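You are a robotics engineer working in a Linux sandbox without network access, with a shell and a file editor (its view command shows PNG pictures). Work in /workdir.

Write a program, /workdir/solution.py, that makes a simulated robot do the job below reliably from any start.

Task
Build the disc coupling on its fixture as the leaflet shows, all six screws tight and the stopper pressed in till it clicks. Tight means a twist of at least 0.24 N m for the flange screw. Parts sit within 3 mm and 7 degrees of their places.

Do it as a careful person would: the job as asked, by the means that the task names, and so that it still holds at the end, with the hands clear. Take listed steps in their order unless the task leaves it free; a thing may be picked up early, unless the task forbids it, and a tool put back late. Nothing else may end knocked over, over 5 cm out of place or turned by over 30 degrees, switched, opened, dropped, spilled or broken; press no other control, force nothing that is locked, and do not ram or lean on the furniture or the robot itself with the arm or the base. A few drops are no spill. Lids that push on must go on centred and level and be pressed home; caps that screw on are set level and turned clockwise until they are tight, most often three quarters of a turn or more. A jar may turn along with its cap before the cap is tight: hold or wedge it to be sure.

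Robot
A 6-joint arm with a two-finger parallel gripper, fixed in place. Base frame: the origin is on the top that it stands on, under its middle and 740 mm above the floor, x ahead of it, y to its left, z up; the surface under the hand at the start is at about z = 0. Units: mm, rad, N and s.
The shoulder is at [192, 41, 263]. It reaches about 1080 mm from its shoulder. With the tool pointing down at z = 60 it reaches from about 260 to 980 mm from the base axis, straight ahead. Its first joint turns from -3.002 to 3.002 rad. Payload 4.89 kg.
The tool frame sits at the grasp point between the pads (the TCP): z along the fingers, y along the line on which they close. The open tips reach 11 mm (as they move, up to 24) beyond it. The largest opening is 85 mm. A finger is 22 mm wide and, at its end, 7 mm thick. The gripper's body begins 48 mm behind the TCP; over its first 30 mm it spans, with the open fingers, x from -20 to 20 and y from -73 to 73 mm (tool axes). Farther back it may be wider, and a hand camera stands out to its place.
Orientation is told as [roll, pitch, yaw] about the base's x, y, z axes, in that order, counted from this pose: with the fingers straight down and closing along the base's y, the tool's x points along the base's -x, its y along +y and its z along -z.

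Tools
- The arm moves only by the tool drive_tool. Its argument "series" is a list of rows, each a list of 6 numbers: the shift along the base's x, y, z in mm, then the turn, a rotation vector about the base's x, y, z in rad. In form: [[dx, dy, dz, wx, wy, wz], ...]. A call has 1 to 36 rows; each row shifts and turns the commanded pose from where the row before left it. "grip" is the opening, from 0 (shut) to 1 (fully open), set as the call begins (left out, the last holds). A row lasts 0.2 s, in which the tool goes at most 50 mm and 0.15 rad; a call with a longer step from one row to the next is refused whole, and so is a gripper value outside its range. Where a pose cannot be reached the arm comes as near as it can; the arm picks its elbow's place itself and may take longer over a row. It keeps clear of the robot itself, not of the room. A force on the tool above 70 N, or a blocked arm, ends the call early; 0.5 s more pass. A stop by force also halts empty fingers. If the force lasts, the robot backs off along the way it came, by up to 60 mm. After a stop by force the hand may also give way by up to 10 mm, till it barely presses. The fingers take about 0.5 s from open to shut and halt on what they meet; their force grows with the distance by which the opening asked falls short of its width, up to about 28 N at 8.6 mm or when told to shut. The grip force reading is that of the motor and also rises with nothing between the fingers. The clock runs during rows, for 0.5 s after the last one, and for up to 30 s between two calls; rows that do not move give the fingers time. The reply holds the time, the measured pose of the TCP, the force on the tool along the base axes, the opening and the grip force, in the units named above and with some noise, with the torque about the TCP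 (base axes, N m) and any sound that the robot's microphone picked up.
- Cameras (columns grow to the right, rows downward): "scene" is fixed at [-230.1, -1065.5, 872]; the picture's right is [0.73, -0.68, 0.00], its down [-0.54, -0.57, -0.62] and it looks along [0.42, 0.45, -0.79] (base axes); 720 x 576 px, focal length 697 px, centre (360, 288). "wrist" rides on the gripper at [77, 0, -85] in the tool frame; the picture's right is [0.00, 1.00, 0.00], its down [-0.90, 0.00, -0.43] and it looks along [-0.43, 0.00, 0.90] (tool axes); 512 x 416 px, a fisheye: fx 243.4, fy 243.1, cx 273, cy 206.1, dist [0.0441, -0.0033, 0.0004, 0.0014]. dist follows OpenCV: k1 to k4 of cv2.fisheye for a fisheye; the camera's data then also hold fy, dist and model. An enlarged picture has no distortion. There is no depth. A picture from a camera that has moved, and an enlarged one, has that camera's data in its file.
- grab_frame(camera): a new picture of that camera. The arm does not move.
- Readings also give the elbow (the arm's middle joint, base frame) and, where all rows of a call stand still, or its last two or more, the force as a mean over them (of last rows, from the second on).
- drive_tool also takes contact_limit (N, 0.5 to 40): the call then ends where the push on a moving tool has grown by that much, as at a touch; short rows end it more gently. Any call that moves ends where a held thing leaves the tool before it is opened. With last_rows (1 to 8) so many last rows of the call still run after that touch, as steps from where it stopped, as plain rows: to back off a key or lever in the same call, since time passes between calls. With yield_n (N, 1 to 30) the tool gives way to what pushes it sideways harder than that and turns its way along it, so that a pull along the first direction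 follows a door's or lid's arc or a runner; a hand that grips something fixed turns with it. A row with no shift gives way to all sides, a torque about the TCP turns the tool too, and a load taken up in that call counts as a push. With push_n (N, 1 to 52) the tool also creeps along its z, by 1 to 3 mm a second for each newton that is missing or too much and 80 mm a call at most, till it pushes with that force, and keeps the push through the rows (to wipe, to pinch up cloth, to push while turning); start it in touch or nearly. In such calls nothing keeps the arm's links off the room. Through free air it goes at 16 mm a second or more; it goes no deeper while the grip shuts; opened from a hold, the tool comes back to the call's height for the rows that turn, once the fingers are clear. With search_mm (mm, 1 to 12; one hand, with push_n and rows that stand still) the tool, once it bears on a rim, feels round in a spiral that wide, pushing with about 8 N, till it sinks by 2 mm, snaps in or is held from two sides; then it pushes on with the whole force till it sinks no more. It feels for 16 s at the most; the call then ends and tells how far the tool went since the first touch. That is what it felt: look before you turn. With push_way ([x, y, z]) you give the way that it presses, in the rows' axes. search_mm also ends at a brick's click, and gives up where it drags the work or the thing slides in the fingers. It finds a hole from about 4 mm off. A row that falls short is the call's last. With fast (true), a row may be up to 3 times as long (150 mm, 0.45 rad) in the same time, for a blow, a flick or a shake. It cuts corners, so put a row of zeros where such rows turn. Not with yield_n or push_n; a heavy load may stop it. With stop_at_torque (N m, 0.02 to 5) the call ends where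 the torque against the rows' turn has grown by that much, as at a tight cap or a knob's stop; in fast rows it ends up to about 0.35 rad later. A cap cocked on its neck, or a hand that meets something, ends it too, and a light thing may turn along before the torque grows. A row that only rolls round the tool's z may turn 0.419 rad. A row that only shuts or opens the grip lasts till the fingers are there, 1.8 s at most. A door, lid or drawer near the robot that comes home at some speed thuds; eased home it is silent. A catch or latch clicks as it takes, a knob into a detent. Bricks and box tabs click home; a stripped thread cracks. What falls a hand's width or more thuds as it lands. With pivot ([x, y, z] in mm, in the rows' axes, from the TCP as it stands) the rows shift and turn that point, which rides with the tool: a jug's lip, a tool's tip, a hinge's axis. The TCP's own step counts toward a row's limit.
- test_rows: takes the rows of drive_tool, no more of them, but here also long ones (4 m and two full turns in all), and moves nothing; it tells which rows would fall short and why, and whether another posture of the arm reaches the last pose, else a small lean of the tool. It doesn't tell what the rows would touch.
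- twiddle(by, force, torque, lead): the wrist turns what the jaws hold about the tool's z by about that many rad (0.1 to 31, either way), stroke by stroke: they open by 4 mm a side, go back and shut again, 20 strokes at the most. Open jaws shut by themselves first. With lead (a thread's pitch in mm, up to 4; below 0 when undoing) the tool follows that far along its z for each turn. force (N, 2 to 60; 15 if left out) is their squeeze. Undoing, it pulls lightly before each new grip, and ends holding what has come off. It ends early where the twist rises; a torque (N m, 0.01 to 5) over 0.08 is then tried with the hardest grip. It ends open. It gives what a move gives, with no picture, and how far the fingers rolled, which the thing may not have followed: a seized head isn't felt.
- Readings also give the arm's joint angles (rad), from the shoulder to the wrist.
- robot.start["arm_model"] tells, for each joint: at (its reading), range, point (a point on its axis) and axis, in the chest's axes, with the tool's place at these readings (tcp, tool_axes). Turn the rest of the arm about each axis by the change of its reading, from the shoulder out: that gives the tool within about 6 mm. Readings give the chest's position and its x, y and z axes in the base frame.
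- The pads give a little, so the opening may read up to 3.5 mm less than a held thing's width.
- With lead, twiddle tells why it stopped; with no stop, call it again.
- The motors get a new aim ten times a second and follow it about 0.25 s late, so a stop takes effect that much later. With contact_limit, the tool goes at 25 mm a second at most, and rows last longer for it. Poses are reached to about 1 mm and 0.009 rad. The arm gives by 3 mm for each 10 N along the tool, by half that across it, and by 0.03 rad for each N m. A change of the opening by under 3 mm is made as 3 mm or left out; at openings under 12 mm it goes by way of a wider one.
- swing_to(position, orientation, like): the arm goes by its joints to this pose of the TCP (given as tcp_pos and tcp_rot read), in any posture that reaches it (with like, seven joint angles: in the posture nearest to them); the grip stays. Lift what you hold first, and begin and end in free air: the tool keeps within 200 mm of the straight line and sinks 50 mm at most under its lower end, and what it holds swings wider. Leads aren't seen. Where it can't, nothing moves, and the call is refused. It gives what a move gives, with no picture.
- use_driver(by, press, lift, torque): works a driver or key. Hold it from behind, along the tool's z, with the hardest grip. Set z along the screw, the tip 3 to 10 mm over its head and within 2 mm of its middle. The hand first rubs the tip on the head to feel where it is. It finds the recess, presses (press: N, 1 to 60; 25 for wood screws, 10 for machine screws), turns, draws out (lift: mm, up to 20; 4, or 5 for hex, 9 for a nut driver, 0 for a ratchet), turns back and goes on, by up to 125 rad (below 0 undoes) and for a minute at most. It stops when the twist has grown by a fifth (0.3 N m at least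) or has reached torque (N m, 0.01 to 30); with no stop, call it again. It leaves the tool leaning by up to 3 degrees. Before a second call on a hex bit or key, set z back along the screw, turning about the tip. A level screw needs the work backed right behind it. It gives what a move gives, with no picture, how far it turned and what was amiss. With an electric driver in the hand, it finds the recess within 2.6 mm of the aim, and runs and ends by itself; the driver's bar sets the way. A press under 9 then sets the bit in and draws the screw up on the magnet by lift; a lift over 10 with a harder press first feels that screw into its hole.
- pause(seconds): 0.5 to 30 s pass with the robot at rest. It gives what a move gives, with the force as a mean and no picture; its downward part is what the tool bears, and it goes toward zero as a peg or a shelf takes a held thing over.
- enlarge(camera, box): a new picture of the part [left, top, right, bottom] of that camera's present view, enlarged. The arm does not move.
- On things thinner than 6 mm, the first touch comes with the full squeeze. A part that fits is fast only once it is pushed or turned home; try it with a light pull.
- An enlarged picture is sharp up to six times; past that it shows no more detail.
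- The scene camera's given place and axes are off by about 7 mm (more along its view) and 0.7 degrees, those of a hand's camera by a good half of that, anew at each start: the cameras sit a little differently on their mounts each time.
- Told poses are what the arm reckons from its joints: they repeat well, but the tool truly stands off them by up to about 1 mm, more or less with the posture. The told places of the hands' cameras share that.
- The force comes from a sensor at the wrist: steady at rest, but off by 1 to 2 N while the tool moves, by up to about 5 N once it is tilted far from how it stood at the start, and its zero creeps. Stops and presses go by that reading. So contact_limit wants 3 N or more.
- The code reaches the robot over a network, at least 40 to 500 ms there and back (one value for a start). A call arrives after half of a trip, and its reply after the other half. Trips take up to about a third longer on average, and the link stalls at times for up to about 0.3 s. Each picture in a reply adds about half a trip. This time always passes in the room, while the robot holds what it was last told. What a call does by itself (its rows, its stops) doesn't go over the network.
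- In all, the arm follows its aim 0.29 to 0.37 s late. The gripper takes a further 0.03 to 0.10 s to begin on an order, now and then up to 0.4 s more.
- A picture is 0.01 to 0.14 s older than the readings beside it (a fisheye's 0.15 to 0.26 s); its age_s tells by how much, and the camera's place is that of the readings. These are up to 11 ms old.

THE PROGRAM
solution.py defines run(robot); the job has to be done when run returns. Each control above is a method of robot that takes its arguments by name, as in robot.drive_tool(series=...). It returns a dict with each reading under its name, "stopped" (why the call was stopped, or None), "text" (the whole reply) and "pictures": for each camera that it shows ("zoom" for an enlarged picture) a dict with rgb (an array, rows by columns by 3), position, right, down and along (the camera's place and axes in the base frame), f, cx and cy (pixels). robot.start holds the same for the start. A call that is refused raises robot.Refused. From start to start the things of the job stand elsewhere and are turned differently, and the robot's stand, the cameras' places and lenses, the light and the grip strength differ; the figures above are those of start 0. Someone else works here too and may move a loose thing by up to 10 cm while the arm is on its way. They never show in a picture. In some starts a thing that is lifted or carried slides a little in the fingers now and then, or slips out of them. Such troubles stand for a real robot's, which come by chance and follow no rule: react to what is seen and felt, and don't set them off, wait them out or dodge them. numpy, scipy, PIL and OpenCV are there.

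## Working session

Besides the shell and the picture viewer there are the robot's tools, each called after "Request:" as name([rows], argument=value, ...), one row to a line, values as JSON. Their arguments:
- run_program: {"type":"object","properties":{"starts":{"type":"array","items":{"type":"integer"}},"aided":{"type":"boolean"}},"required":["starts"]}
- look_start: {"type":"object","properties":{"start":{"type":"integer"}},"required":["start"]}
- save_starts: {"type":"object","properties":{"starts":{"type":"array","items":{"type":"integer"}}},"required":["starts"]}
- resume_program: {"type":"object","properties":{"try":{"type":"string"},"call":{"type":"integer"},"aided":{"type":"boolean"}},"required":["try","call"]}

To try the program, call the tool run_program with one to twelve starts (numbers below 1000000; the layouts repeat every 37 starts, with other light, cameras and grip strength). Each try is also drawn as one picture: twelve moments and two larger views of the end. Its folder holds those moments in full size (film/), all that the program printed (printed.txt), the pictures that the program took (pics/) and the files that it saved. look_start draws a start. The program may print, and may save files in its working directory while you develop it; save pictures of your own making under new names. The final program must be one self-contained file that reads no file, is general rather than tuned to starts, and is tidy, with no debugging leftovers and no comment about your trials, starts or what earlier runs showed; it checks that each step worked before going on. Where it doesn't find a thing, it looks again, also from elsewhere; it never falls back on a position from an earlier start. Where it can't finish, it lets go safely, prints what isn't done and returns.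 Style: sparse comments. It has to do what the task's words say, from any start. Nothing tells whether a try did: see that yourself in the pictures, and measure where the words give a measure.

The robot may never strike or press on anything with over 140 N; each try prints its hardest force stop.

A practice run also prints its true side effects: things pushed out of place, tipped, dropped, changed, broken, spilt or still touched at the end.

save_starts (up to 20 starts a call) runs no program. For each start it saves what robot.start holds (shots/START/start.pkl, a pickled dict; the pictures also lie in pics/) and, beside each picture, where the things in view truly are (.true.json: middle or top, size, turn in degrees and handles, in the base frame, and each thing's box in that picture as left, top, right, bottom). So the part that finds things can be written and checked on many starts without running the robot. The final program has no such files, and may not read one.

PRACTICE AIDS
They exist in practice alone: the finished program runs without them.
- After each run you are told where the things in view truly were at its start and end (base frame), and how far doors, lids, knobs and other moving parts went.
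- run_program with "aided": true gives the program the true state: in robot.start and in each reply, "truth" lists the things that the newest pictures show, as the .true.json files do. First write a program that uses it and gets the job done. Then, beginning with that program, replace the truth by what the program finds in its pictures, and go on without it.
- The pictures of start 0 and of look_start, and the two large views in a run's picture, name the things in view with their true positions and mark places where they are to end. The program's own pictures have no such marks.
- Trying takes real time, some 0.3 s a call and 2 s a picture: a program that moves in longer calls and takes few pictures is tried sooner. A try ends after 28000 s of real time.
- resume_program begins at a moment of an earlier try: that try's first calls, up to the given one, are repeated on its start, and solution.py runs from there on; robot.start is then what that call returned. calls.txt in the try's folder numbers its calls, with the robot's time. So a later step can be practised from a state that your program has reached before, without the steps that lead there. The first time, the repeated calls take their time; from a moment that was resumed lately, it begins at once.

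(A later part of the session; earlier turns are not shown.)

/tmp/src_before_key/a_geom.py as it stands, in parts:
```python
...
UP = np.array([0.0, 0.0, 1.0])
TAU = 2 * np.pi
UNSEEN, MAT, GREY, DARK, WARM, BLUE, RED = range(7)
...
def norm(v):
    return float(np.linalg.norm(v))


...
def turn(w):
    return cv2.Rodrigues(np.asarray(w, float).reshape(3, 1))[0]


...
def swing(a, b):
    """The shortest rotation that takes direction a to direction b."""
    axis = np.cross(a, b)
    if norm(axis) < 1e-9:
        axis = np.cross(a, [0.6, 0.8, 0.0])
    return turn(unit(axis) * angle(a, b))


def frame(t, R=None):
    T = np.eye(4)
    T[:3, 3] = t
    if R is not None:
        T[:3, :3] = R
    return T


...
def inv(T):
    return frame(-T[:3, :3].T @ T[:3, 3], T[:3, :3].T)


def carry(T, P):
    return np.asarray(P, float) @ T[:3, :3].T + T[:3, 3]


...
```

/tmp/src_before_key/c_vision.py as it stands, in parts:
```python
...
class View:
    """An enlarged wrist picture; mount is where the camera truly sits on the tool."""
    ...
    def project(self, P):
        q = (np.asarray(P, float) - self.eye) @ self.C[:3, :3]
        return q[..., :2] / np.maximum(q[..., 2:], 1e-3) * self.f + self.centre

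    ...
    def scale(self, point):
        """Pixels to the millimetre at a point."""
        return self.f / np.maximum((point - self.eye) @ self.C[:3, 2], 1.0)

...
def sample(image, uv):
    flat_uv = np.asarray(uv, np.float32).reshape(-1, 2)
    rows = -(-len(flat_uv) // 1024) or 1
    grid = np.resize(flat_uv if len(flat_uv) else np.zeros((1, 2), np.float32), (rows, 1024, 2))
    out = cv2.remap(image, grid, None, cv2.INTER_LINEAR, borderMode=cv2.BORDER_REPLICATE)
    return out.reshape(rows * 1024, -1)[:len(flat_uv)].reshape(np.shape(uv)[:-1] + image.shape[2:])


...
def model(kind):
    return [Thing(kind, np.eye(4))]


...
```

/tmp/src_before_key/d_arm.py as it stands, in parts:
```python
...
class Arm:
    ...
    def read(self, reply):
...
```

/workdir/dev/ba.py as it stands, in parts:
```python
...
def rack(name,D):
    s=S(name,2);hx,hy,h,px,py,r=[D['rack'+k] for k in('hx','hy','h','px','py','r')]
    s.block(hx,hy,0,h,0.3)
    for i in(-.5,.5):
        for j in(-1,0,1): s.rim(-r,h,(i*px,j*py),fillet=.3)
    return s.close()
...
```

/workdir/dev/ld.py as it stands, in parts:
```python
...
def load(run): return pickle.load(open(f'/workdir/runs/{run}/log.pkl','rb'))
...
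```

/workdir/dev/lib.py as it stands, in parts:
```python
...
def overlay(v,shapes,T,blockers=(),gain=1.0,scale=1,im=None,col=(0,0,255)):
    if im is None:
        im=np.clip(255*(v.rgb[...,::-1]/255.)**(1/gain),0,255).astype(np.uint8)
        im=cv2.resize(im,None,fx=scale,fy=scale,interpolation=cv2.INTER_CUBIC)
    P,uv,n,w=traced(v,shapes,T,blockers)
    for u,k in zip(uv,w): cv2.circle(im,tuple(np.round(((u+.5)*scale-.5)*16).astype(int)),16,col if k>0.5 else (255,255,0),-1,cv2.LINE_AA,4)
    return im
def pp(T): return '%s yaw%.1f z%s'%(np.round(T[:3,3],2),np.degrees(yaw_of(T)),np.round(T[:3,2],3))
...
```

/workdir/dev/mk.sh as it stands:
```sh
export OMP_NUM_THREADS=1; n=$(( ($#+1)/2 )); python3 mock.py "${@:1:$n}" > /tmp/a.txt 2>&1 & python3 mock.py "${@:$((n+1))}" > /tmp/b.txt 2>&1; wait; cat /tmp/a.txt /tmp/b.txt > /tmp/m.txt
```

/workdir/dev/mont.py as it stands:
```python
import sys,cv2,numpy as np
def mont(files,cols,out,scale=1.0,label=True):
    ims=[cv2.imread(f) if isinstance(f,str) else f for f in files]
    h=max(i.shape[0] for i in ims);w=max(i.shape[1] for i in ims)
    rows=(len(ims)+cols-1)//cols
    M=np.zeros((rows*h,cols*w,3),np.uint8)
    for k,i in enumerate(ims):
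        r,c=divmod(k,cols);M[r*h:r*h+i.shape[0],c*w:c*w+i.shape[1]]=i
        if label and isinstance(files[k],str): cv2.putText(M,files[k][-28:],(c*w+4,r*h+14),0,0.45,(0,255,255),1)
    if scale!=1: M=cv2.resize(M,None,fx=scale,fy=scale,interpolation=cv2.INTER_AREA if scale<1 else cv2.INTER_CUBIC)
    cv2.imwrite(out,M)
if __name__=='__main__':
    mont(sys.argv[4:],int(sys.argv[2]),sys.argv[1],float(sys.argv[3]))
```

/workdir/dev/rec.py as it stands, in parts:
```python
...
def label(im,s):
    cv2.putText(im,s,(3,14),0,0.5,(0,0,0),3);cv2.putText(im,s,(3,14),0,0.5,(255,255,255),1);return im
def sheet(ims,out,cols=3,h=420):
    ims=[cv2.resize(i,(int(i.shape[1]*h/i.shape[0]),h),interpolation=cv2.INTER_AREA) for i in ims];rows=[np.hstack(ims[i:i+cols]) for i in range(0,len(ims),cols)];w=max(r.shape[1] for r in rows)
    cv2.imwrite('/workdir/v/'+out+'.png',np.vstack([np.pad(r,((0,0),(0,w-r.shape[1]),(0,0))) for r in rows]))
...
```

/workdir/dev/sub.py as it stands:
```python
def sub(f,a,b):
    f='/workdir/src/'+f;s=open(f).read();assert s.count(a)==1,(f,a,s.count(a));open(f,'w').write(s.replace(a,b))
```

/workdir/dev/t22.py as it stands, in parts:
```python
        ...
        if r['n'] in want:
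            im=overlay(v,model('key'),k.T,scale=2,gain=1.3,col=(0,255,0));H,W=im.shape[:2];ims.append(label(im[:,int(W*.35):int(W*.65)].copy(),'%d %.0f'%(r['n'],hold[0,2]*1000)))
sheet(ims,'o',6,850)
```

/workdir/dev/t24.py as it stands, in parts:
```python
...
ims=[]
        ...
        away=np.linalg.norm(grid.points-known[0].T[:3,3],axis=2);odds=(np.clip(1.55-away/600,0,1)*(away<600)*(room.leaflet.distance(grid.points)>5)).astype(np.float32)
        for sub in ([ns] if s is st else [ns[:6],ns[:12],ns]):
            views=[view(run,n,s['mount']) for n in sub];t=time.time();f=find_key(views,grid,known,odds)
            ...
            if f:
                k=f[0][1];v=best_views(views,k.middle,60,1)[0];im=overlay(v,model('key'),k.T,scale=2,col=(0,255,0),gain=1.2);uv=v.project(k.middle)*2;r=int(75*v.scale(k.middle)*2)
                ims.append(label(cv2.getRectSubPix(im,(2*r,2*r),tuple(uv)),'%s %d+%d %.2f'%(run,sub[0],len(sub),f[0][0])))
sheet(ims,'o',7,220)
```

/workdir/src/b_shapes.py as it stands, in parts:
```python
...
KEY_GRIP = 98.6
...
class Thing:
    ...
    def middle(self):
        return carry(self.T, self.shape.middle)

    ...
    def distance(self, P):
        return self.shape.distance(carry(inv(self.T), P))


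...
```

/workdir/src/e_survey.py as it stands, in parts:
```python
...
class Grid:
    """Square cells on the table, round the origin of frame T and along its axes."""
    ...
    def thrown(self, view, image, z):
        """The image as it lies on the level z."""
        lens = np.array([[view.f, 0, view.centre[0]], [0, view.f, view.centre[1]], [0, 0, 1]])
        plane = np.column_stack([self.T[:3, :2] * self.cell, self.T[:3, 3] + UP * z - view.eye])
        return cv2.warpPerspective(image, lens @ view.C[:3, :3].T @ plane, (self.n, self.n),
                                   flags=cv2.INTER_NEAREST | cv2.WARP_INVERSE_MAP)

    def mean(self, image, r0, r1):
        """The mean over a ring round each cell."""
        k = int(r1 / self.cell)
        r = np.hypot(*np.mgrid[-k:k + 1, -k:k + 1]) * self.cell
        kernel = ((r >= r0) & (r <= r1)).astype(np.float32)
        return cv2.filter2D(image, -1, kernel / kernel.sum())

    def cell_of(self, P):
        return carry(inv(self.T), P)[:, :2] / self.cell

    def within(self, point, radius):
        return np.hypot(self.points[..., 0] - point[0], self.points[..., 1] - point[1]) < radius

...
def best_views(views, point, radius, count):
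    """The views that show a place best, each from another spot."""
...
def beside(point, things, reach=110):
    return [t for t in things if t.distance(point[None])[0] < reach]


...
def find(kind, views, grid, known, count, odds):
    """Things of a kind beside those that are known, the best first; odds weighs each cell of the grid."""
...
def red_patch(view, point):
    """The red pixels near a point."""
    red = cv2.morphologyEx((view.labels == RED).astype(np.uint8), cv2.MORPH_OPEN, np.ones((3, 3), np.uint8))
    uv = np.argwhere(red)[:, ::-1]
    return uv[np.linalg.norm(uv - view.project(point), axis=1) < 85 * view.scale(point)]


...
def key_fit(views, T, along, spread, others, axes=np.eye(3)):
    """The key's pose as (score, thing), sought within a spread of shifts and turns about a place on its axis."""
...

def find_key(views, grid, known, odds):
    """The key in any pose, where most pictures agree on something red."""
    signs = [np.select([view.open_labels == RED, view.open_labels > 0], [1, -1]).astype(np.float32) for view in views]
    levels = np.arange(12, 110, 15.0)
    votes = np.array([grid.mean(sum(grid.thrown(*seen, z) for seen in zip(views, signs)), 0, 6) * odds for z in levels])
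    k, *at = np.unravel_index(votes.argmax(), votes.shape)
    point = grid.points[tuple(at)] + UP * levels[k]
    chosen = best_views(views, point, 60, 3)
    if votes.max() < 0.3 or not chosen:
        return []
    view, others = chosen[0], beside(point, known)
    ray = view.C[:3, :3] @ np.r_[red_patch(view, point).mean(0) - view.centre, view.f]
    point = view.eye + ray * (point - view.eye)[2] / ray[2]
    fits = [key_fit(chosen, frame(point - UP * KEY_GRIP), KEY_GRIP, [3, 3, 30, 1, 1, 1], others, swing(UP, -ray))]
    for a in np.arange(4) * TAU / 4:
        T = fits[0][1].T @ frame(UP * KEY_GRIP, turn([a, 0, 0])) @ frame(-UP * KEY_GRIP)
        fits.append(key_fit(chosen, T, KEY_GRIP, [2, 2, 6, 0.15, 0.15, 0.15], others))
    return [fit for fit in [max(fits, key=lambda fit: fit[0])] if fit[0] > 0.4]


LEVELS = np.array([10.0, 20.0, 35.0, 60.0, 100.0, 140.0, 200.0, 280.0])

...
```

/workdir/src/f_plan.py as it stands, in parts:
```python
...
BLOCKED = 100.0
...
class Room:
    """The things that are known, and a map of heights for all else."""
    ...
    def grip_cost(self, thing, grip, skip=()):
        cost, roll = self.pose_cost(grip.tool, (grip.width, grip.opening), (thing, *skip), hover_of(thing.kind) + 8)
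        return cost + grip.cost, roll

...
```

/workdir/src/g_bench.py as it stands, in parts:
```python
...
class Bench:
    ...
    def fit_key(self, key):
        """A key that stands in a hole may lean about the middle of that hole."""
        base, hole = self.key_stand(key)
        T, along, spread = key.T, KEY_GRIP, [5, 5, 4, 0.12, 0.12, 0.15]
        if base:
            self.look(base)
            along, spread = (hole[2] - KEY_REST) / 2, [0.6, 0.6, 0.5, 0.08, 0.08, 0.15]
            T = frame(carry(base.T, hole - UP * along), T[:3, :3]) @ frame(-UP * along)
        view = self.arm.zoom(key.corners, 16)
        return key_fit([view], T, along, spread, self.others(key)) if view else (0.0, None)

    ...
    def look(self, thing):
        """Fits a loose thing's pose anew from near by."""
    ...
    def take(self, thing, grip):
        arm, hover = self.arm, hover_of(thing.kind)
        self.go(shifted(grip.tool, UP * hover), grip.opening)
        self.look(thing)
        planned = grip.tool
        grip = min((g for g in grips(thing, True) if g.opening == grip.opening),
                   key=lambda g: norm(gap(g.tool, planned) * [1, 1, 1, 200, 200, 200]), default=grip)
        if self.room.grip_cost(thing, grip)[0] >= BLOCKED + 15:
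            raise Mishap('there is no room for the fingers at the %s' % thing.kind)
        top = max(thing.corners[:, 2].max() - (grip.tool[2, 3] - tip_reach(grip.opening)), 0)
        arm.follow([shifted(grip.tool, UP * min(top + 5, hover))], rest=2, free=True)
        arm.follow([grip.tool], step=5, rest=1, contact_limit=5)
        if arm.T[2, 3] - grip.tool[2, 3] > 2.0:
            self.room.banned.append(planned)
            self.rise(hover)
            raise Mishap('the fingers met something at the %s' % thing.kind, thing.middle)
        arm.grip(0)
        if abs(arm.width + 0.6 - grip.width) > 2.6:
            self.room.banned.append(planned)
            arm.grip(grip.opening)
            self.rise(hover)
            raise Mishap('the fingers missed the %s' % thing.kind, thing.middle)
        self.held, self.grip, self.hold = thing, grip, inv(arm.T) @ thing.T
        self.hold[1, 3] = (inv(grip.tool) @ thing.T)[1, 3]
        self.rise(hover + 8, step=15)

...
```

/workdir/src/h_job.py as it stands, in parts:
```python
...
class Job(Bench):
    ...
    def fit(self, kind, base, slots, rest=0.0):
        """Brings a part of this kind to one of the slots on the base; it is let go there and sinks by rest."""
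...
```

View /workdir/v/o.png

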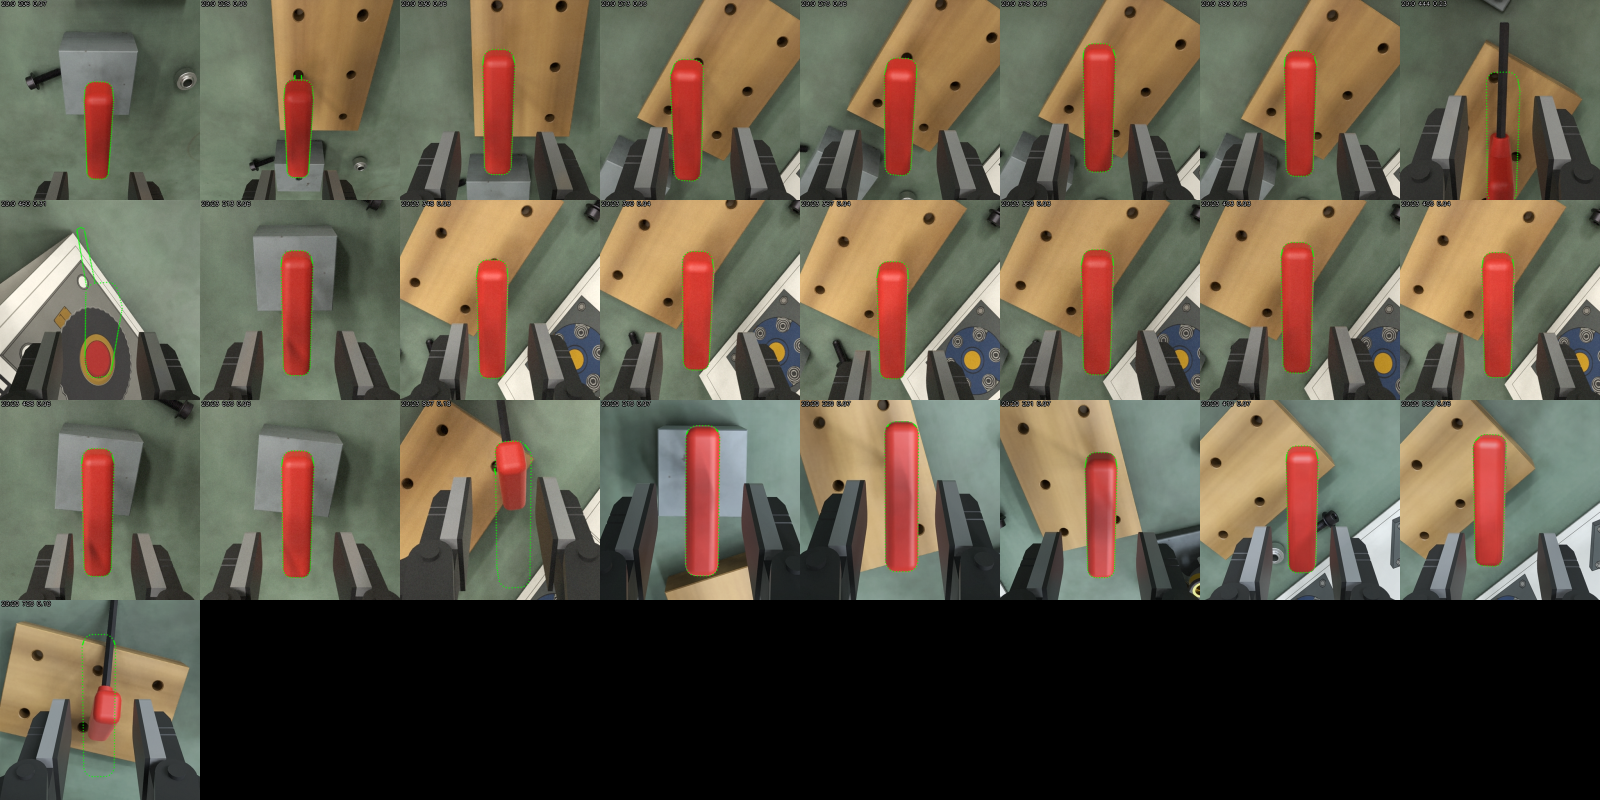

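```bash
cd /workdir/dev && python3 - <<'E'
s=open('t24.py').read()
s=s.replace("k=f[0][1];v=best_views(views,k.middle,60,1)[0];","k=f[0][1];vs=best_views(views,k.middle,60,3) or best_views(views,carry(k.T,UP*98),10,1)\n                for v in vs: ").replace("\n                ims.append",";ims.append").replace("sheet(ims,'o',7,220)","sheet(ims,'o',9,175)").replace("[ns[:6],ns[:12],ns]","[ns[:6],ns[:12]]")
open('t24.py','w').write(s)
E
python3 t24.py
```

```text
20:0 10 42 2.3s 0.93 [ 338.19 -939.19    6.01] yaw90.1 z[ 0.016 -0.009  1.   ] mid[ 339. -940.   60.]
20:0 446 6 0.6s 0.51 [ 406.33 -893.46   29.75] yaw123.7 z[-0.435  0.887  0.153] mid[ 383. -845.   38.]
20:0 446 12 1.2s 0.80 [ 314.58 -720.18   61.1 ] yaw101.8 z[ 0.501 -0.865 -0.011] mid[ 342. -767.   61.]
20:0 462 6 0.6s 0.69 [ 469.84 -123.83  111.8 ] yaw43.0 z[ 0.346 -0.91  -0.228] mid[ 489. -173.   99.]
20:0 462 12 0.7s 0.69 [ 470.31 -123.73  111.81] yaw43.2 z[ 0.342 -0.91  -0.232] mid[ 489. -173.   99.]
20:0 518 6 0.6s 0.86 [ 324.92 -737.34   37.32] yaw125.5 z[ 0.502 -0.86  -0.09 ] mid[ 352. -784.   32.]
20:0 518 12 1.2s 0.88 [ 314.23 -719.28   60.67] yaw-7.3 z[ 0.502 -0.865  0.001] mid[ 341. -766.   61.]
20:23 10 42 2.2s 0.93 [ 319.9  -853.59    6.29] yaw67.7 z[0.001 0.    1.   ] mid[ 320. -854.   61.]
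20:23 66 6 0.6s 0.84 [441.46 -44.95 128.03] yaw-144.6 z[ 0.388 -0.855 -0.345] mid[462. -91. 109.]
20:23 66 6 0.6s 0.84 [441.46 -44.95 128.03] yaw-144.6 z[ 0.388 -0.855 -0.345] mid[462. -91. 109.]
20:23 839 6 0.6s 0.82 [ 341.94 -594.6    45.04] yaw134.4 z[ 0.557 -0.626 -0.546] mid[ 372. -629.   15.]
20:23 839 12 1.2s 0.91 [ 340.92 -593.32   -1.22] yaw-48.2 z[ 0.534 -0.597  0.599] mid[ 370. -626.   31.]
20:23 895 6 0.6s 0.85 [ 342.34 -594.69   -7.15] yaw-49.1 z[ 0.487 -0.538  0.688] mid[ 369. -624.   30.]
20:23 895 12 1.2s 0.86 [ 339.77 -592.53    2.21] yaw132.2 z[ 0.541 -0.599  0.59 ] mid[ 369. -625.   34.]
20:29 10 42 2.1s 0.97 [392.4  889.37   5.8 ] yaw-154.1 z[ 0.009 -0.034  0.999] mid[393. 887.  60.]
20:29 544 6 0.6s 0.97 [220.73 748.15  10.61] yaw93.0 z[0.122 0.166 0.979] mid[227. 757.  64.]
20:29 544 6 0.6s 0.97 [220.73 748.15  10.61] yaw93.0 z[0.122 0.166 0.979] mid[227. 757.  64.]
```

View /workdir/v/o.png

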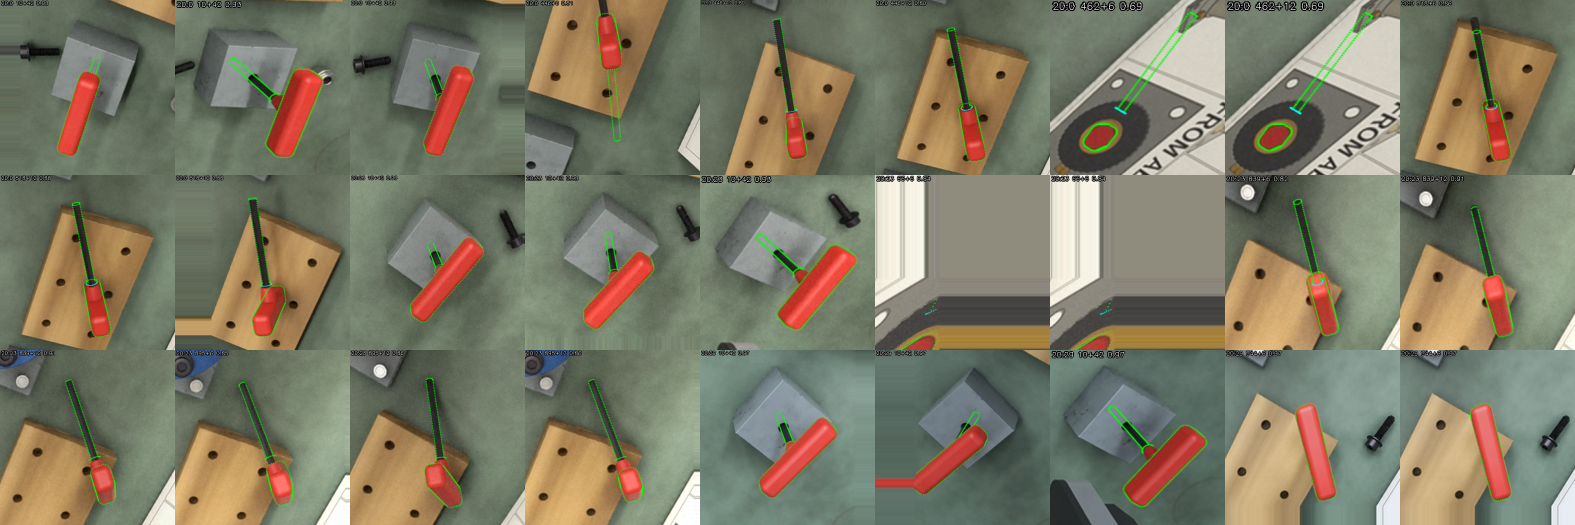

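```bash
cd /workdir/dev && python3 - <<'E'
from sub import sub
s=open('../src/e_survey.py').read()
a=s.index("def find_key(");b=s.index("LEVELS = np.array")
s=s[:a]+'''def key_rest(views, point, others):
    """The best of all poses of the key that have its handle near the point."""
    view = views[0]
    ray = view.C[:3, :3] @ np.r_[red_patch(view, point).mean(0) - view.centre, view.f]
    point = view.eye + ray * (point - view.eye)[2] / ray[2]
    fits = [key_fit(views, frame(point - UP * KEY_GRIP), KEY_GRIP, [3, 3, 30, 1, 1, 1], others, swing(UP, -ray))]
    for a in np.arange(4) * TAU / 4:
        T = fits[0][1].T @ frame(UP * KEY_GRIP, turn([a, 0, 0])) @ frame(-UP * KEY_GRIP)
        fits.append(key_fit(views, T, KEY_GRIP, [2, 2, 6, 0.15, 0.15, 0.15], others))
    return max(fits, key=lambda fit: fit[0])


def find_key(views, grid, known, odds):
    """The key, where pictures from two spots or more agree on something red."""
    signs = [np.select([view.open_labels == RED, view.open_labels > 0], [1, -1]).astype(np.float32) for view in views]
    levels, found = np.arange(12, 110, 15.0), []
    votes = np.array([grid.mean(sum(grid.thrown(*seen, z) for seen in zip(views, signs)), 0, 6) * odds for z in levels])
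    for _ in range(3):
        k, *at = np.unravel_index(votes.argmax(), votes.shape)
        point = grid.points[tuple(at)] + UP * levels[k]
        chosen = [view for view in best_views(views, point, 60, 3) if len(red_patch(view, point)) > 150]
        if votes.max() > 0.6 and len(chosen) > 1:
            score, key = key_rest(chosen, point, beside(point, known))
            if score > 0.6 and sample(odds, grid.cell_of(carry(key.T, UP[None] * KEY_GRIP)))[0] > 0:
                found.append((score, key))
        votes[:, grid.within(point, 90)] = 0
    return sorted(found, key=lambda fit: -fit[0])[:1]


'''+s[b:]
open('../src/e_survey.py','w').write(s)
sub('g_bench.py',"[5, 5, 4, 0.12, 0.12, 0.15]","[3, 3, 2, 0.05, 0.05, 0.1]")
E
sed -i 's/\[ns\[:6\],ns\[:12\]\]/[ns[:12],ns[:30]]/' t24.py; python3 t24.py; cat > t25.py <<'E'
from lib import *
for s in map(int,sys.argv[1:]):
    L=load('018_start%d'%s);m,kn,H=pickle.load(open('/workdir/runs/018_start%d/found2.pkl'%s,'rb'))
    W=[View(p,m,85.1) for t,r,p in L if t.startswith('tile')];K=[Thing(*k) for k in kn];old=[t for t in K if t.kind=='key'][0]
    known=[t for t in K if t.kind in('fixture','rack')];grid=Grid(known[0].T,2.5);room=Room(Grid(known[0].T,5.),H,K)
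    away=np.linalg.norm(grid.points-known[0].T[:3,3],axis=2);odds=(np.clip(1.55-away/600,0,1)*(away<600)*(room.leaflet.distance(grid.points)>5)).astype(np.float32)
    f=find_key(W,grid,known,odds)
    print(s,len(W),*['%.2f %s old %s'%(a,pp(k.T),pp(old.T)) for a,k in f],*['holder %.2f %s'%(a,pp(h.T)[:32]) for a,h in find('holder',W,grid,known+[k for _,k in f],1,odds)])
E
export OMP_NUM_THREADS=1; python3 t25.py 4 7 12 13 15 16 > /tmp/a.txt 2>&1 & python3 t25.py 20 23 27 28 29 30; wait; cat /tmp/a.txt
```

```text
20:0 10 42 4.6s 0.93 [ 338.19 -939.19    6.01] yaw90.1 z[ 0.016 -0.009  1.   ] mid[ 339. -940.   60.]
20:0 446 12 1.2s 0.80 [ 314.58 -720.18   61.1 ] yaw101.8 z[ 0.501 -0.865 -0.011] mid[ 342. -767.   61.]
20:0 446 12 1.2s 0.80 [ 314.58 -720.18   61.1 ] yaw101.8 z[ 0.501 -0.865 -0.011] mid[ 342. -767.   61.]
20:0 462 12 0.2s
20:0 462 30 3.1s 0.89 [ 314.42 -719.49   60.73] yaw-55.9 z[ 0.5   -0.866 -0.004] mid[ 342. -766.   61.]
20:0 518 12 1.9s 0.88 [ 314.23 -719.28   60.67] yaw-7.3 z[ 0.502 -0.865  0.001] mid[ 341. -766.   61.]
20:0 518 30 3.1s 0.86 [ 314.2  -719.35   60.47] yaw28.6 z[ 0.502 -0.865  0.   ] mid[ 341. -766.   60.]
20:23 10 42 3.4s 0.93 [ 319.9  -853.59    6.29] yaw67.7 z[0.001 0.    1.   ] mid[ 320. -854.   61.]
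20:23 66 6 0.1s
20:23 66 6 0.1s
20:23 839 12 1.2s 0.91 [ 340.92 -593.32   -1.22] yaw-48.2 z[ 0.534 -0.597  0.599] mid[ 370. -626.   31.]
20:23 839 30 3.3s 0.91 [ 339.66 -592.11    2.28] yaw-48.2 z[ 0.542 -0.605  0.583] mid[ 369. -625.   34.]
20:23 895 12 2.1s 0.86 [ 339.77 -592.53    2.21] yaw132.2 z[ 0.541 -0.599  0.59 ] mid[ 369. -625.   34.]
20:23 895 30 3.2s 0.90 [ 339.59 -592.72    1.37] yaw131.9 z[ 0.543 -0.602  0.586] mid[ 369. -625.   33.]
20:29 10 42 4.7s 0.98 [392.42 890.05   5.8 ] yaw25.9 z[ 0.008 -0.042  0.999] mid[393. 888.  60.]
20:29 544 6 0.1s
20:29 544 6 0.1s
Traceback (most recent call last):
  File "/workdir/dev/t25.py", line 3, in <module>
    L=load('018_start%d'%s);m,kn,H=pickle.load(open('/workdir/runs/018_start%d/found2.pkl'%s,'rb'))
                                               ~~~~^^^^^^^^^^^^^^^^^^^^^^^^^^^^^^^^^^^^^^^^^^^^^^^
FileNotFoundError: [Errno 2] No such file or directory: '/workdir/runs/018_start4/found2.pkl'Traceback (most recent call last):
  File "/workdir/dev/t25.py", line 3, in <module>
    L=load('018_start%d'%s);m,kn,H=pickle.load(open('/workdir/runs/018_start%d/found2.pkl'%s,'rb'))
                                               ~~~~^^^^^^^^^^^^^^^^^^^^^^^^^^^^^^^^^^^^^^^^^^^^^^^
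FileNotFoundError: [Errno 2] No such file or directory: '/workdir/runs/018_start20/found2.pkl'
```

```bash
cd /workdir; ls runs/018_start4 runs/018_start7 runs/020_start0 | head -40; df -h /workdir | tail -1; grep -l "found2" dev/*.py; cat dev/ld.py; ls /tmp/*.pkl 2>/dev/null
```

```text
runs/018_start4:
calls.txt
film
film.png
log.pkl
pics
printed.txt
solution.py

runs/018_start7:
calls.txt
film
film.png
found.pkl
found2.pkl
log.pkl
pics
printed.txt
solution.py

runs/020_start0:
calls.txt
film
film.png
log.txt
pics
printed.txt
rec.pkl
solution.py
/dev/vda        252G  2.9G   79G   4% /
dev/mock.py
dev/t14.py
dev/t16.py
dev/t17.py
dev/t19.py
dev/t25.py
import pickle,cv2,numpy as np,sys
sys.path.insert(0,'/workdir/dev')
from mont import mont
def load(run): return pickle.load(open(f'/workdir/runs/{run}/log.pkl','rb'))
def bgr(p,gain=1): return np.clip(p['rgb'][:,:,::-1].astype(float)*gain,0,255).astype(np.uint8)
```

```bash
cd /workdir/dev; ls ../runs/018*/found*; cat t17.py; sed -n 1,30p t19.py
```

```text
../runs/018_start12/found.pkl
../runs/018_start12/found2.pkl
../runs/018_start13/found.pkl
../runs/018_start13/found2.pkl
../runs/018_start15/found.pkl
../runs/018_start15/found2.pkl
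../runs/018_start16/found.pkl
../runs/018_start16/found2.pkl
../runs/018_start23/found.pkl
../runs/018_start23/found2.pkl
../runs/018_start27/found.pkl
../runs/018_start27/found2.pkl
../runs/018_start28/found.pkl
../runs/018_start28/found2.pkl
../runs/018_start29/found.pkl
../runs/018_start29/found2.pkl
../runs/018_start30/found.pkl
../runs/018_start30/found2.pkl
../runs/018_start7/found.pkl
../runs/018_start7/found2.pkl
from lib import *
for s in map(int,sys.argv[1:]):
    L=load('018_start%d'%s);t0=time.time()
    m,kn=pickle.load(open('/workdir/runs/018_start%d/found.pkl'%s,'rb'))
    W=[View(p,m,85) for t,r,p in L if t.startswith('tile')]
    known=[Thing(*k) for k in kn[:4]];tr=truth(s);g=Grid(known[0].T,2.5);g5=Grid(known[0].T,5.)
    H=heights_seen(W,g5);H0=H.copy();room=Room(g5,H,known)
    far=np.linalg.norm(g.points-known[0].T[:3,3],axis=2)
    odds=(np.clip(1-(far-330)/600,0,1)*(far<600)*(cv2.resize(room.leaflet,(g.n,g.n))<25)).astype(np.float32)
    print('START',s)
    for kind,n in (('thick hub',1),('thin hub',1),('disc',1),('stopper',1),('screw',6),('bush',6)):
        f=find(kind,W,g,known,n,odds);line=''
        for k,(sc,t) in enumerate(f):
            c=[norm((t.middle-x['centre'])) for x in tr if NAMES[x['name']]==kind]
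            line+=' %.2f'%sc+'(%.1f'%min(c)+(' t%.0f'%np.degrees(tilt_of(t.T)) if abs(tilt_of(t.T)-1.36*(kind=='screw'))>.03 else '')+')'
        print('  %s'%kind+line,end='\n' if n>1 or kind=='stopper' else '')
        known+=[t for sc,t in f]
    print('  %.0fs'%(time.time()-t0))
    pickle.dump((m,[(t.kind,t.T) for t in known],H0),open('/workdir/runs/018_start%d/found2.pkl'%s,'wb'))
from lib import *
m,kn,H=pickle.load(open('/workdir/runs/018_start12/found2.pkl','rb'))
F=kn[0][1];th=[Thing(*k) for k in kn[:4]]
for k in kn[4:]: H[Grid(F,5.).footprint(Thing(*k),25)]=0
th+=[Thing('thick hub',F@flat(0,0,20)),Thing('disc',F@flat(0,0,35.5)),Thing('thin hub',F@flat(0,0,57.5,TAU/6))]
room=Room(Grid(F,5.),H,th);thin=th[-1]
sc=Thing('screw',lying('screw',[600,-300],0))
G=[g for g in grips(sc) if abs(g.tool[2,1])<.01]
for k in (1,3,5):
  print('seat',k,np.degrees(wrap(azimuth(carry(thin.T,bolt(k))-F[:3,3])-azimuth(F[:3,3]-FIRST_AXIS))))
  for g in sorted(G,key=lambda g:(g.tool[2,0]>0,lean_of(g.tool))):
    hold=inv(g.tool)@sc.T;phi=np.degrees(angle(hold[:3,2],-UP))
    if phi>60 or phi<15: continue
    line=''
    for lift in (12,14.5,17):
        c=[room.pose_cost(T@inv(hold),(18,29),(),48)[0] for T in places('screw',[thin.T@frame(bolt(k)+UP*(8+lift))],hold)]
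        line+=' '+''.join('R' if x>=300 and x%100==0 else '#' if x>=100 else str(min(9,int(x/2))) for x in c)
    print('  phi %2.0f up%d'%(phi,g.tool[2,0]>0),line)
```

```bash
cd /workdir/dev; export OMP_NUM_THREADS=1; python3 t25.py 7 12 13 15 16 > /tmp/a.txt 2>&1 & python3 t25.py 23 27 28 29 30; wait; cat /tmp/a.txt; bash mk.sh 7 12 13 15 16 23 27 28 29 30; grep -E "START|key|DONE|TROUBLE|Error|UNREACH" /tmp/m.txt | cut -c1-200
```

```text
23 42 0.77 [ 321.29 -857.29    5.65] yaw67.3 z[-0.019  0.036  0.999] old [ 319.52 -853.98    5.14] yaw67.7 z[0. 0. 1.] holder 0.81 [ 319.32 -853.54   -0.04] yaw67.
27 42 0.74 [ 443.34 -946.84    5.51] yaw71.5 z[-0.002 -0.001  1.   ] old [ 443.54 -947.17    5.16] yaw71.6 z[-0.001 -0.     1.   ] holder 0.79 [ 443.19 -946.83   -0.05] yaw71.
28 42 0.79 [ 932.06 -426.      6.15] yaw-74.2 z[-0.019 -0.012  1.   ] old [ 930.91 -426.83    5.16] yaw105.6 z[-0. -0.  1.] holder 0.82 [ 930.16 -426.8     0.07] yaw15.
29 42 0.74 [389.82 894.55   5.77] yaw-154.0 z[ 0.036 -0.088  0.995] old [393.19 885.7    5.26] yaw26.3 z[ 0. -0.  1.] holder 0.89 [393.17 885.44   0.03] yaw26.2 z
30 42 0.76 [ 881.25 -459.26    6.16] yaw-35.5 z[-0.001 -0.003  1.   ] old [ 881.71 -459.48    5.22] yaw145.1 z[-0. -0.  1.] holder 0.82 [ 881.1  -459.38    0.18] yaw54.
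7 42 0.74 [ 909.28 -575.78    5.56] yaw-24.1 z[0.002 0.001 1.   ] old [ 909.53 -575.62    5.27] yaw155.8 z[-0. -0.  1.] holder 0.80 [ 909.33 -575.67    0.02] yaw65.
12 42 0.76 [ 318.29 -942.33    5.55] yaw59.6 z[ 0.003 -0.     1.   ] old [ 318.85 -942.75    5.16] yaw59.7 z[-0.  0.  1.] holder 0.85 [ 318.61 -942.28    0.  ] yaw59.
13 42 0.75 [ 363.91 -836.83    5.26] yaw-88.0 z[-0.007 -0.003  1.   ] old [ 363.36 -836.97    5.2 ] yaw92.0 z[-0. -0.  1.] holder 0.81 [ 363.18 -836.82   -0.04] yaw91.
15 42 0.75 [ 356.84 -956.02    5.91] yaw-87.3 z[ 0.004 -0.005  1.   ] old [ 357.5  -956.74    5.21] yaw93.0 z[-0.  0.  1.] holder 0.86 [ 356.98 -956.47    0.05] yaw2.5
16 42 0.79 [ 836.22 -313.48    5.4 ] yaw-66.1 z[-0.049 -0.018  0.999] old [ 831.34 -315.16    5.14] yaw114.2 z[-0. -0.  1.] holder 0.89 [ 830.98 -314.97   -0.06] yaw23.
START 7
  take key r1026 tilt0 lean39 w16 c14 -> z3 lean39
  take key r897 tilt0 lean0 w16 c1 -> z3 lean0
  take key r851 tilt0 lean39 w16 c12 -> z3 lean39
TROUBLE 7 look_about
START 12
  take key r978 tilt0 lean32 w16 c10 -> z3 lean32
  take key r836 tilt0 lean0 w16 c1 -> z3 lean0
  take screw r694 tilt78 lean58 w18 c17   UNREACH [ 124.4 -672.2  165. ] yaw-40.2 z[ 0.649 -0.549 -0.526] go insert
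   UNREACH [ 124.4 -672.2  165. ] yaw-40.2 z[ 0.649 -0.549 -0.526] go insert
   UNREACH [ 131.2 -668.2  165. ] yaw-28.4 z[ 0.61  -0.547 -0.573] go insert
  take key r836 tilt0 lean0 w16 c1 -> z3 lean0
  take key r836 tilt0 lean26 w16 c8 -> z3 lean26
DONE 12 robot 529 s cpu 80
START 13
  take key r890 tilt0 lean0 w16 c1 -> z3 lean0
TROUBLE 13 look_about
START 15
  take key r1002 tilt0 lean32 w16 c11 -> z4 lean32
  take key r852 tilt0 lean0 w16 c1 -> z4 lean0
  take key r869 tilt0 lean0 w16 c1 -> z4 lean0
  take key r852 tilt0 lean26 w16 c8 -> z4 lean26
DONE 15 robot 526 s cpu 105
START 16
  take key r833 tilt0 lean0 w16 c1 -> z4 lean0
  take key r833 tilt0 lean0 w16 c1 -> z4 lean0
DONE 16 robot 487 s cpu 110
START 23
  take key r893 tilt0 lean0 w16 c1 -> z4 lean0
  take key r892 tilt0 lean0 w16 c1 -> z4 lean0
DONE 23 robot 462 s cpu 96
START 27
  take key r1022 tilt0 lean45 w16 c20 -> z3 lean45
  take key r852 tilt0 lean0 w16 c1 -> z3 lean0
  take screw r699 tilt78 lean52 w18 c14   UNREACH [  70.5 -692.3  165. ] yaw7.9 z[ 0.732 -0.038 -0.681] go insert
   UNREACH [  88.3 -685.2  165. ] yaw14.1 z[ 0.671 -0.075 -0.737] go insert
  take key r852 tilt0 lean0 w16 c1 -> z3 lean0
  take key r852 tilt0 lean32 w16 c10 -> z3 lean32
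DONE 27 robot 516 s cpu 108
START 28
  take key r970 tilt0 lean32 w16 c10 -> z3 lean32
  take key r772 tilt0 lean0 w16 c1 -> z3 lean0
  take key r755 tilt0 lean0 w16 c1 -> z3 lean0
  take key r755 tilt0 lean26 w16 c8 -> z3 lean26
DONE 28 robot 500 s cpu 93
START 29
  take key r946 tilt0 lean19 w16 c6 -> z3 lean19
  take key r765 tilt0 lean0 w16 c1 -> z3 lean0
  take key r807 tilt0 lean0 w16 c1 -> z3 lean0
  take key r807 tilt0 lean13 w16 c4 -> z3 lean13
DONE 29 robot 534 s cpu 85
START 30
  take key r941 tilt0 lean13 w16 c4 -> z4 lean13
  take key r773 tilt0 lean0 w16 c1 -> z4 lean0
  take key r801 tilt0 lean0 w16 c1 -> z4 lean0
  take key r801 tilt0 lean13 w16 c4 -> z4 lean13
DONE 30 robot 524 s cpu 122
```

```bash
cd /workdir/dev; python3 - <<'E'
from sub import sub
sub('g_bench.py',"""        self.look(thing)
        planned = grip.tool
        grip = min(""","""        local = inv(thing.T) @ grip.tool
        self.look(thing)
        planned = thing.T @ local
        grip = min(""")
sub('g_bench.py',"""        if self.room.grip_cost(thing, grip)[0] >= BLOCKED + 15:""","""        if self.room.grip_cost(thing, grip)[0] >= BLOCKED + 15:""")
E
grep -B3 -A12 -E "^    (screw|bush|stopper|disc|thin)" /tmp/m.txt | cut -c1-230; python3 lg.py 20:0 0 75 -g "take|look|set_aside|!!|fitted" | head -20; python3 - <<'E'
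from lib import *
from rec import sheet,label
ims=[]
for s in (7,13):
    L=load('018_start%d'%s);m,kn,H=pickle.load(open('/workdir/runs/018_start%d/found2.pkl'%s,'rb'))
    W=[View(p,m,85.1) for t,r,p in L if t.startswith('tile')];K=[Thing(*k) for k in kn];rack=[t for t in K if t.kind=='rack'][0]
    sc=min([t for t in K if t.kind=='screw'],key=lambda t:rack.distance(t.middle[None])[0])
    for v in best_views(W,sc.middle,60,2):
        im=overlay(v,model('screw'),sc.T,scale=2,gain=1.3);r=int(110*v.scale(sc.middle)*2);ims.append(label(cv2.getRectSubPix(im,(2*r,2*r),tuple(v.project(sc.middle)*2)),str(s)))
sheet(ims,'o',4,380)
E
```

```text
  take screw r711 tilt78 lean39 w18 c9 -> z82 lean39
  take key r851 tilt0 lean39 w16 c12 -> z3 lean39
fitting a screw: the hand cannot get at the screw
    screw [-48.73  84.65   8.69] yaw5.3 z[0.974 0.086 0.21 ] r 822.6283531928218 spots 3
     133 lean 20 w18 {'rack1': '-2.6@[-11. -23.   5.]', 'fixture0': '-2.6@[-11.  23.  23.]'}
     134 lean 20 w18 {'rack1': '-2.6@[11. 23.  5.]', 'fixture0': '-2.6@[ 11. -23.  23.]'}
     136 lean 14 w18 {'rack1': '-2.7@[-11. -23.   5.]', 'fixture0': '-1.8@[-7. 23. 23.]'}
     137 lean 14 w18 {'rack1': '-2.7@[11. 23.  5.]', 'fixture0': '-1.8@[  7. -23.  23.]'}
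     141 lean 27 w18 {'rack1': '-3.3@[-11. -23.   5.]', 'fixture0': '-2.7@[-11.  23.  23.]'}
     143 lean 27 w18 {'rack1': '-3.3@[11. 23.  5.]', 'fixture0': '-2.7@[ 11. -23.  23.]'}
     151 lean 20 w18 {'rack1': '-3.4@[-11. -19.   5.]', 'fixture0': '-1.2@[-11.  19.  24.]'}
TROUBLE 7 look_about
START 12
  take screw r713 tilt110 lean26 w8 c22 -> z9 lean6
  take thick hub r429 tilt0 lean10 w36 c1 -> z18 lean10
  take bush r829 tilt0 lean0 w19 c0 -> z29 lean0
--
  take screw r505 tilt99 lean0 w18 c0 -> z11 lean7
  take screw r582 tilt78 lean52 w18 c14 -> z80 lean26
fitting a screw: the hand cannot get at the screw
    screw [-41.69 120.88   8.68] yaw58.1 z[0.516 0.831 0.21 ] r 706.0836034531078 spots 3
     152 lean 46 w18 {'rack1': '-7.2@[-8. 30. 14.]'}
     152 lean 52 w18 {'rack1': '-7.0@[-8. 30. 14.]'}
     159 lean 52 w18 {'rack1': '-5.0@[-3. 25. 15.]'}
     159 lean 46 w18 {'rack1': '-5.5@[ 7. 19. 24.]'}
     160 lean 45 w18 {'rack1': '-8.6@[ 7. 23. 23.]'}
     161 lean 39 w18 {'rack1': '-8.7@[ 7. 23. 23.]'}
     164 lean 39 w18 {'rack1': '-8.0@[ 4. 23. 23.]'}
TROUBLE 13 look_about
START 15
  take thick hub r514 tilt0 lean0 w36 c0 -> z19 lean0
  take bush r608 tilt0 lean0 w19 c0 -> z30 lean0
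  take bush r592 tilt0 lean0 w19 c0 -> z30 lean0
0 > persist  looking over the table 2
62 > set_aside <screw [320.9 -621.8 8.9] y134.8 z[0.693 -0.673 -0.259]>
62 > take <screw [320.9 -621.8 8.9] y134.8 z[0.693 -0.673 -0.259]> <grip lean19 w8/17 c13>
#63 t93 go[9 grip=0.20] [309.9 -610.6 74.3] j6 -0.53 F[1 1 -0.6] Tz0.07 w17.5
64 (look) screw 0.57 [0.1 -0.03 -0.63] [-0.007 -0.004 0.008] err[0.3 -0.3 -0.3] tilt105
64 < take !! there is no room for the fingers at the screw
64 < set_aside !! there is no room for the fingers at the screw
64 > set_aside <screw [321 -621.8 8.3] y135.6 z[0.699 -0.669 -0.251]>
64 < set_aside False
64 > take <thick hub [114.5 -492.5 0.2] y34.7 z[-0.001 -0.001 1]> <grip lean0 w36/60 c0>
#65 t98 go[8 grip=0.71] [114.3 -492.4 77] j6 -0.42 F[-1 0 0] Tz0.01 w60.1
66 (look) thick hub 0.92 [0.36 -0.39 0.1] [0 0 -0.001] err[-0.2 0 0.3] tilt0
#67 t101 take[3] [114.7 -492.6 55.7] j6 -0.42 F[0 0 -0.2] Tz0.02 w60.1
#68 t103 take[5 cl=5] [114.8 -492.6 38.8] j6 -0.42 F[0 0 0] Tz0.02 w60.1
#69 t105 grip[3 grip=0.00] [114.8 -492.6 38.9] j6 -0.42 F[-1 0 0.3] Tz0.0 w35.3
#70 t107 rise[5] [114.9 -492.7 84.6] j6 -0.42 F[0 0 -2.7] Tz0.0 w35.3
70 < take None hold [-0.4 0.1 38.6] y70.1 z[0.002 -0.003 -1]
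```

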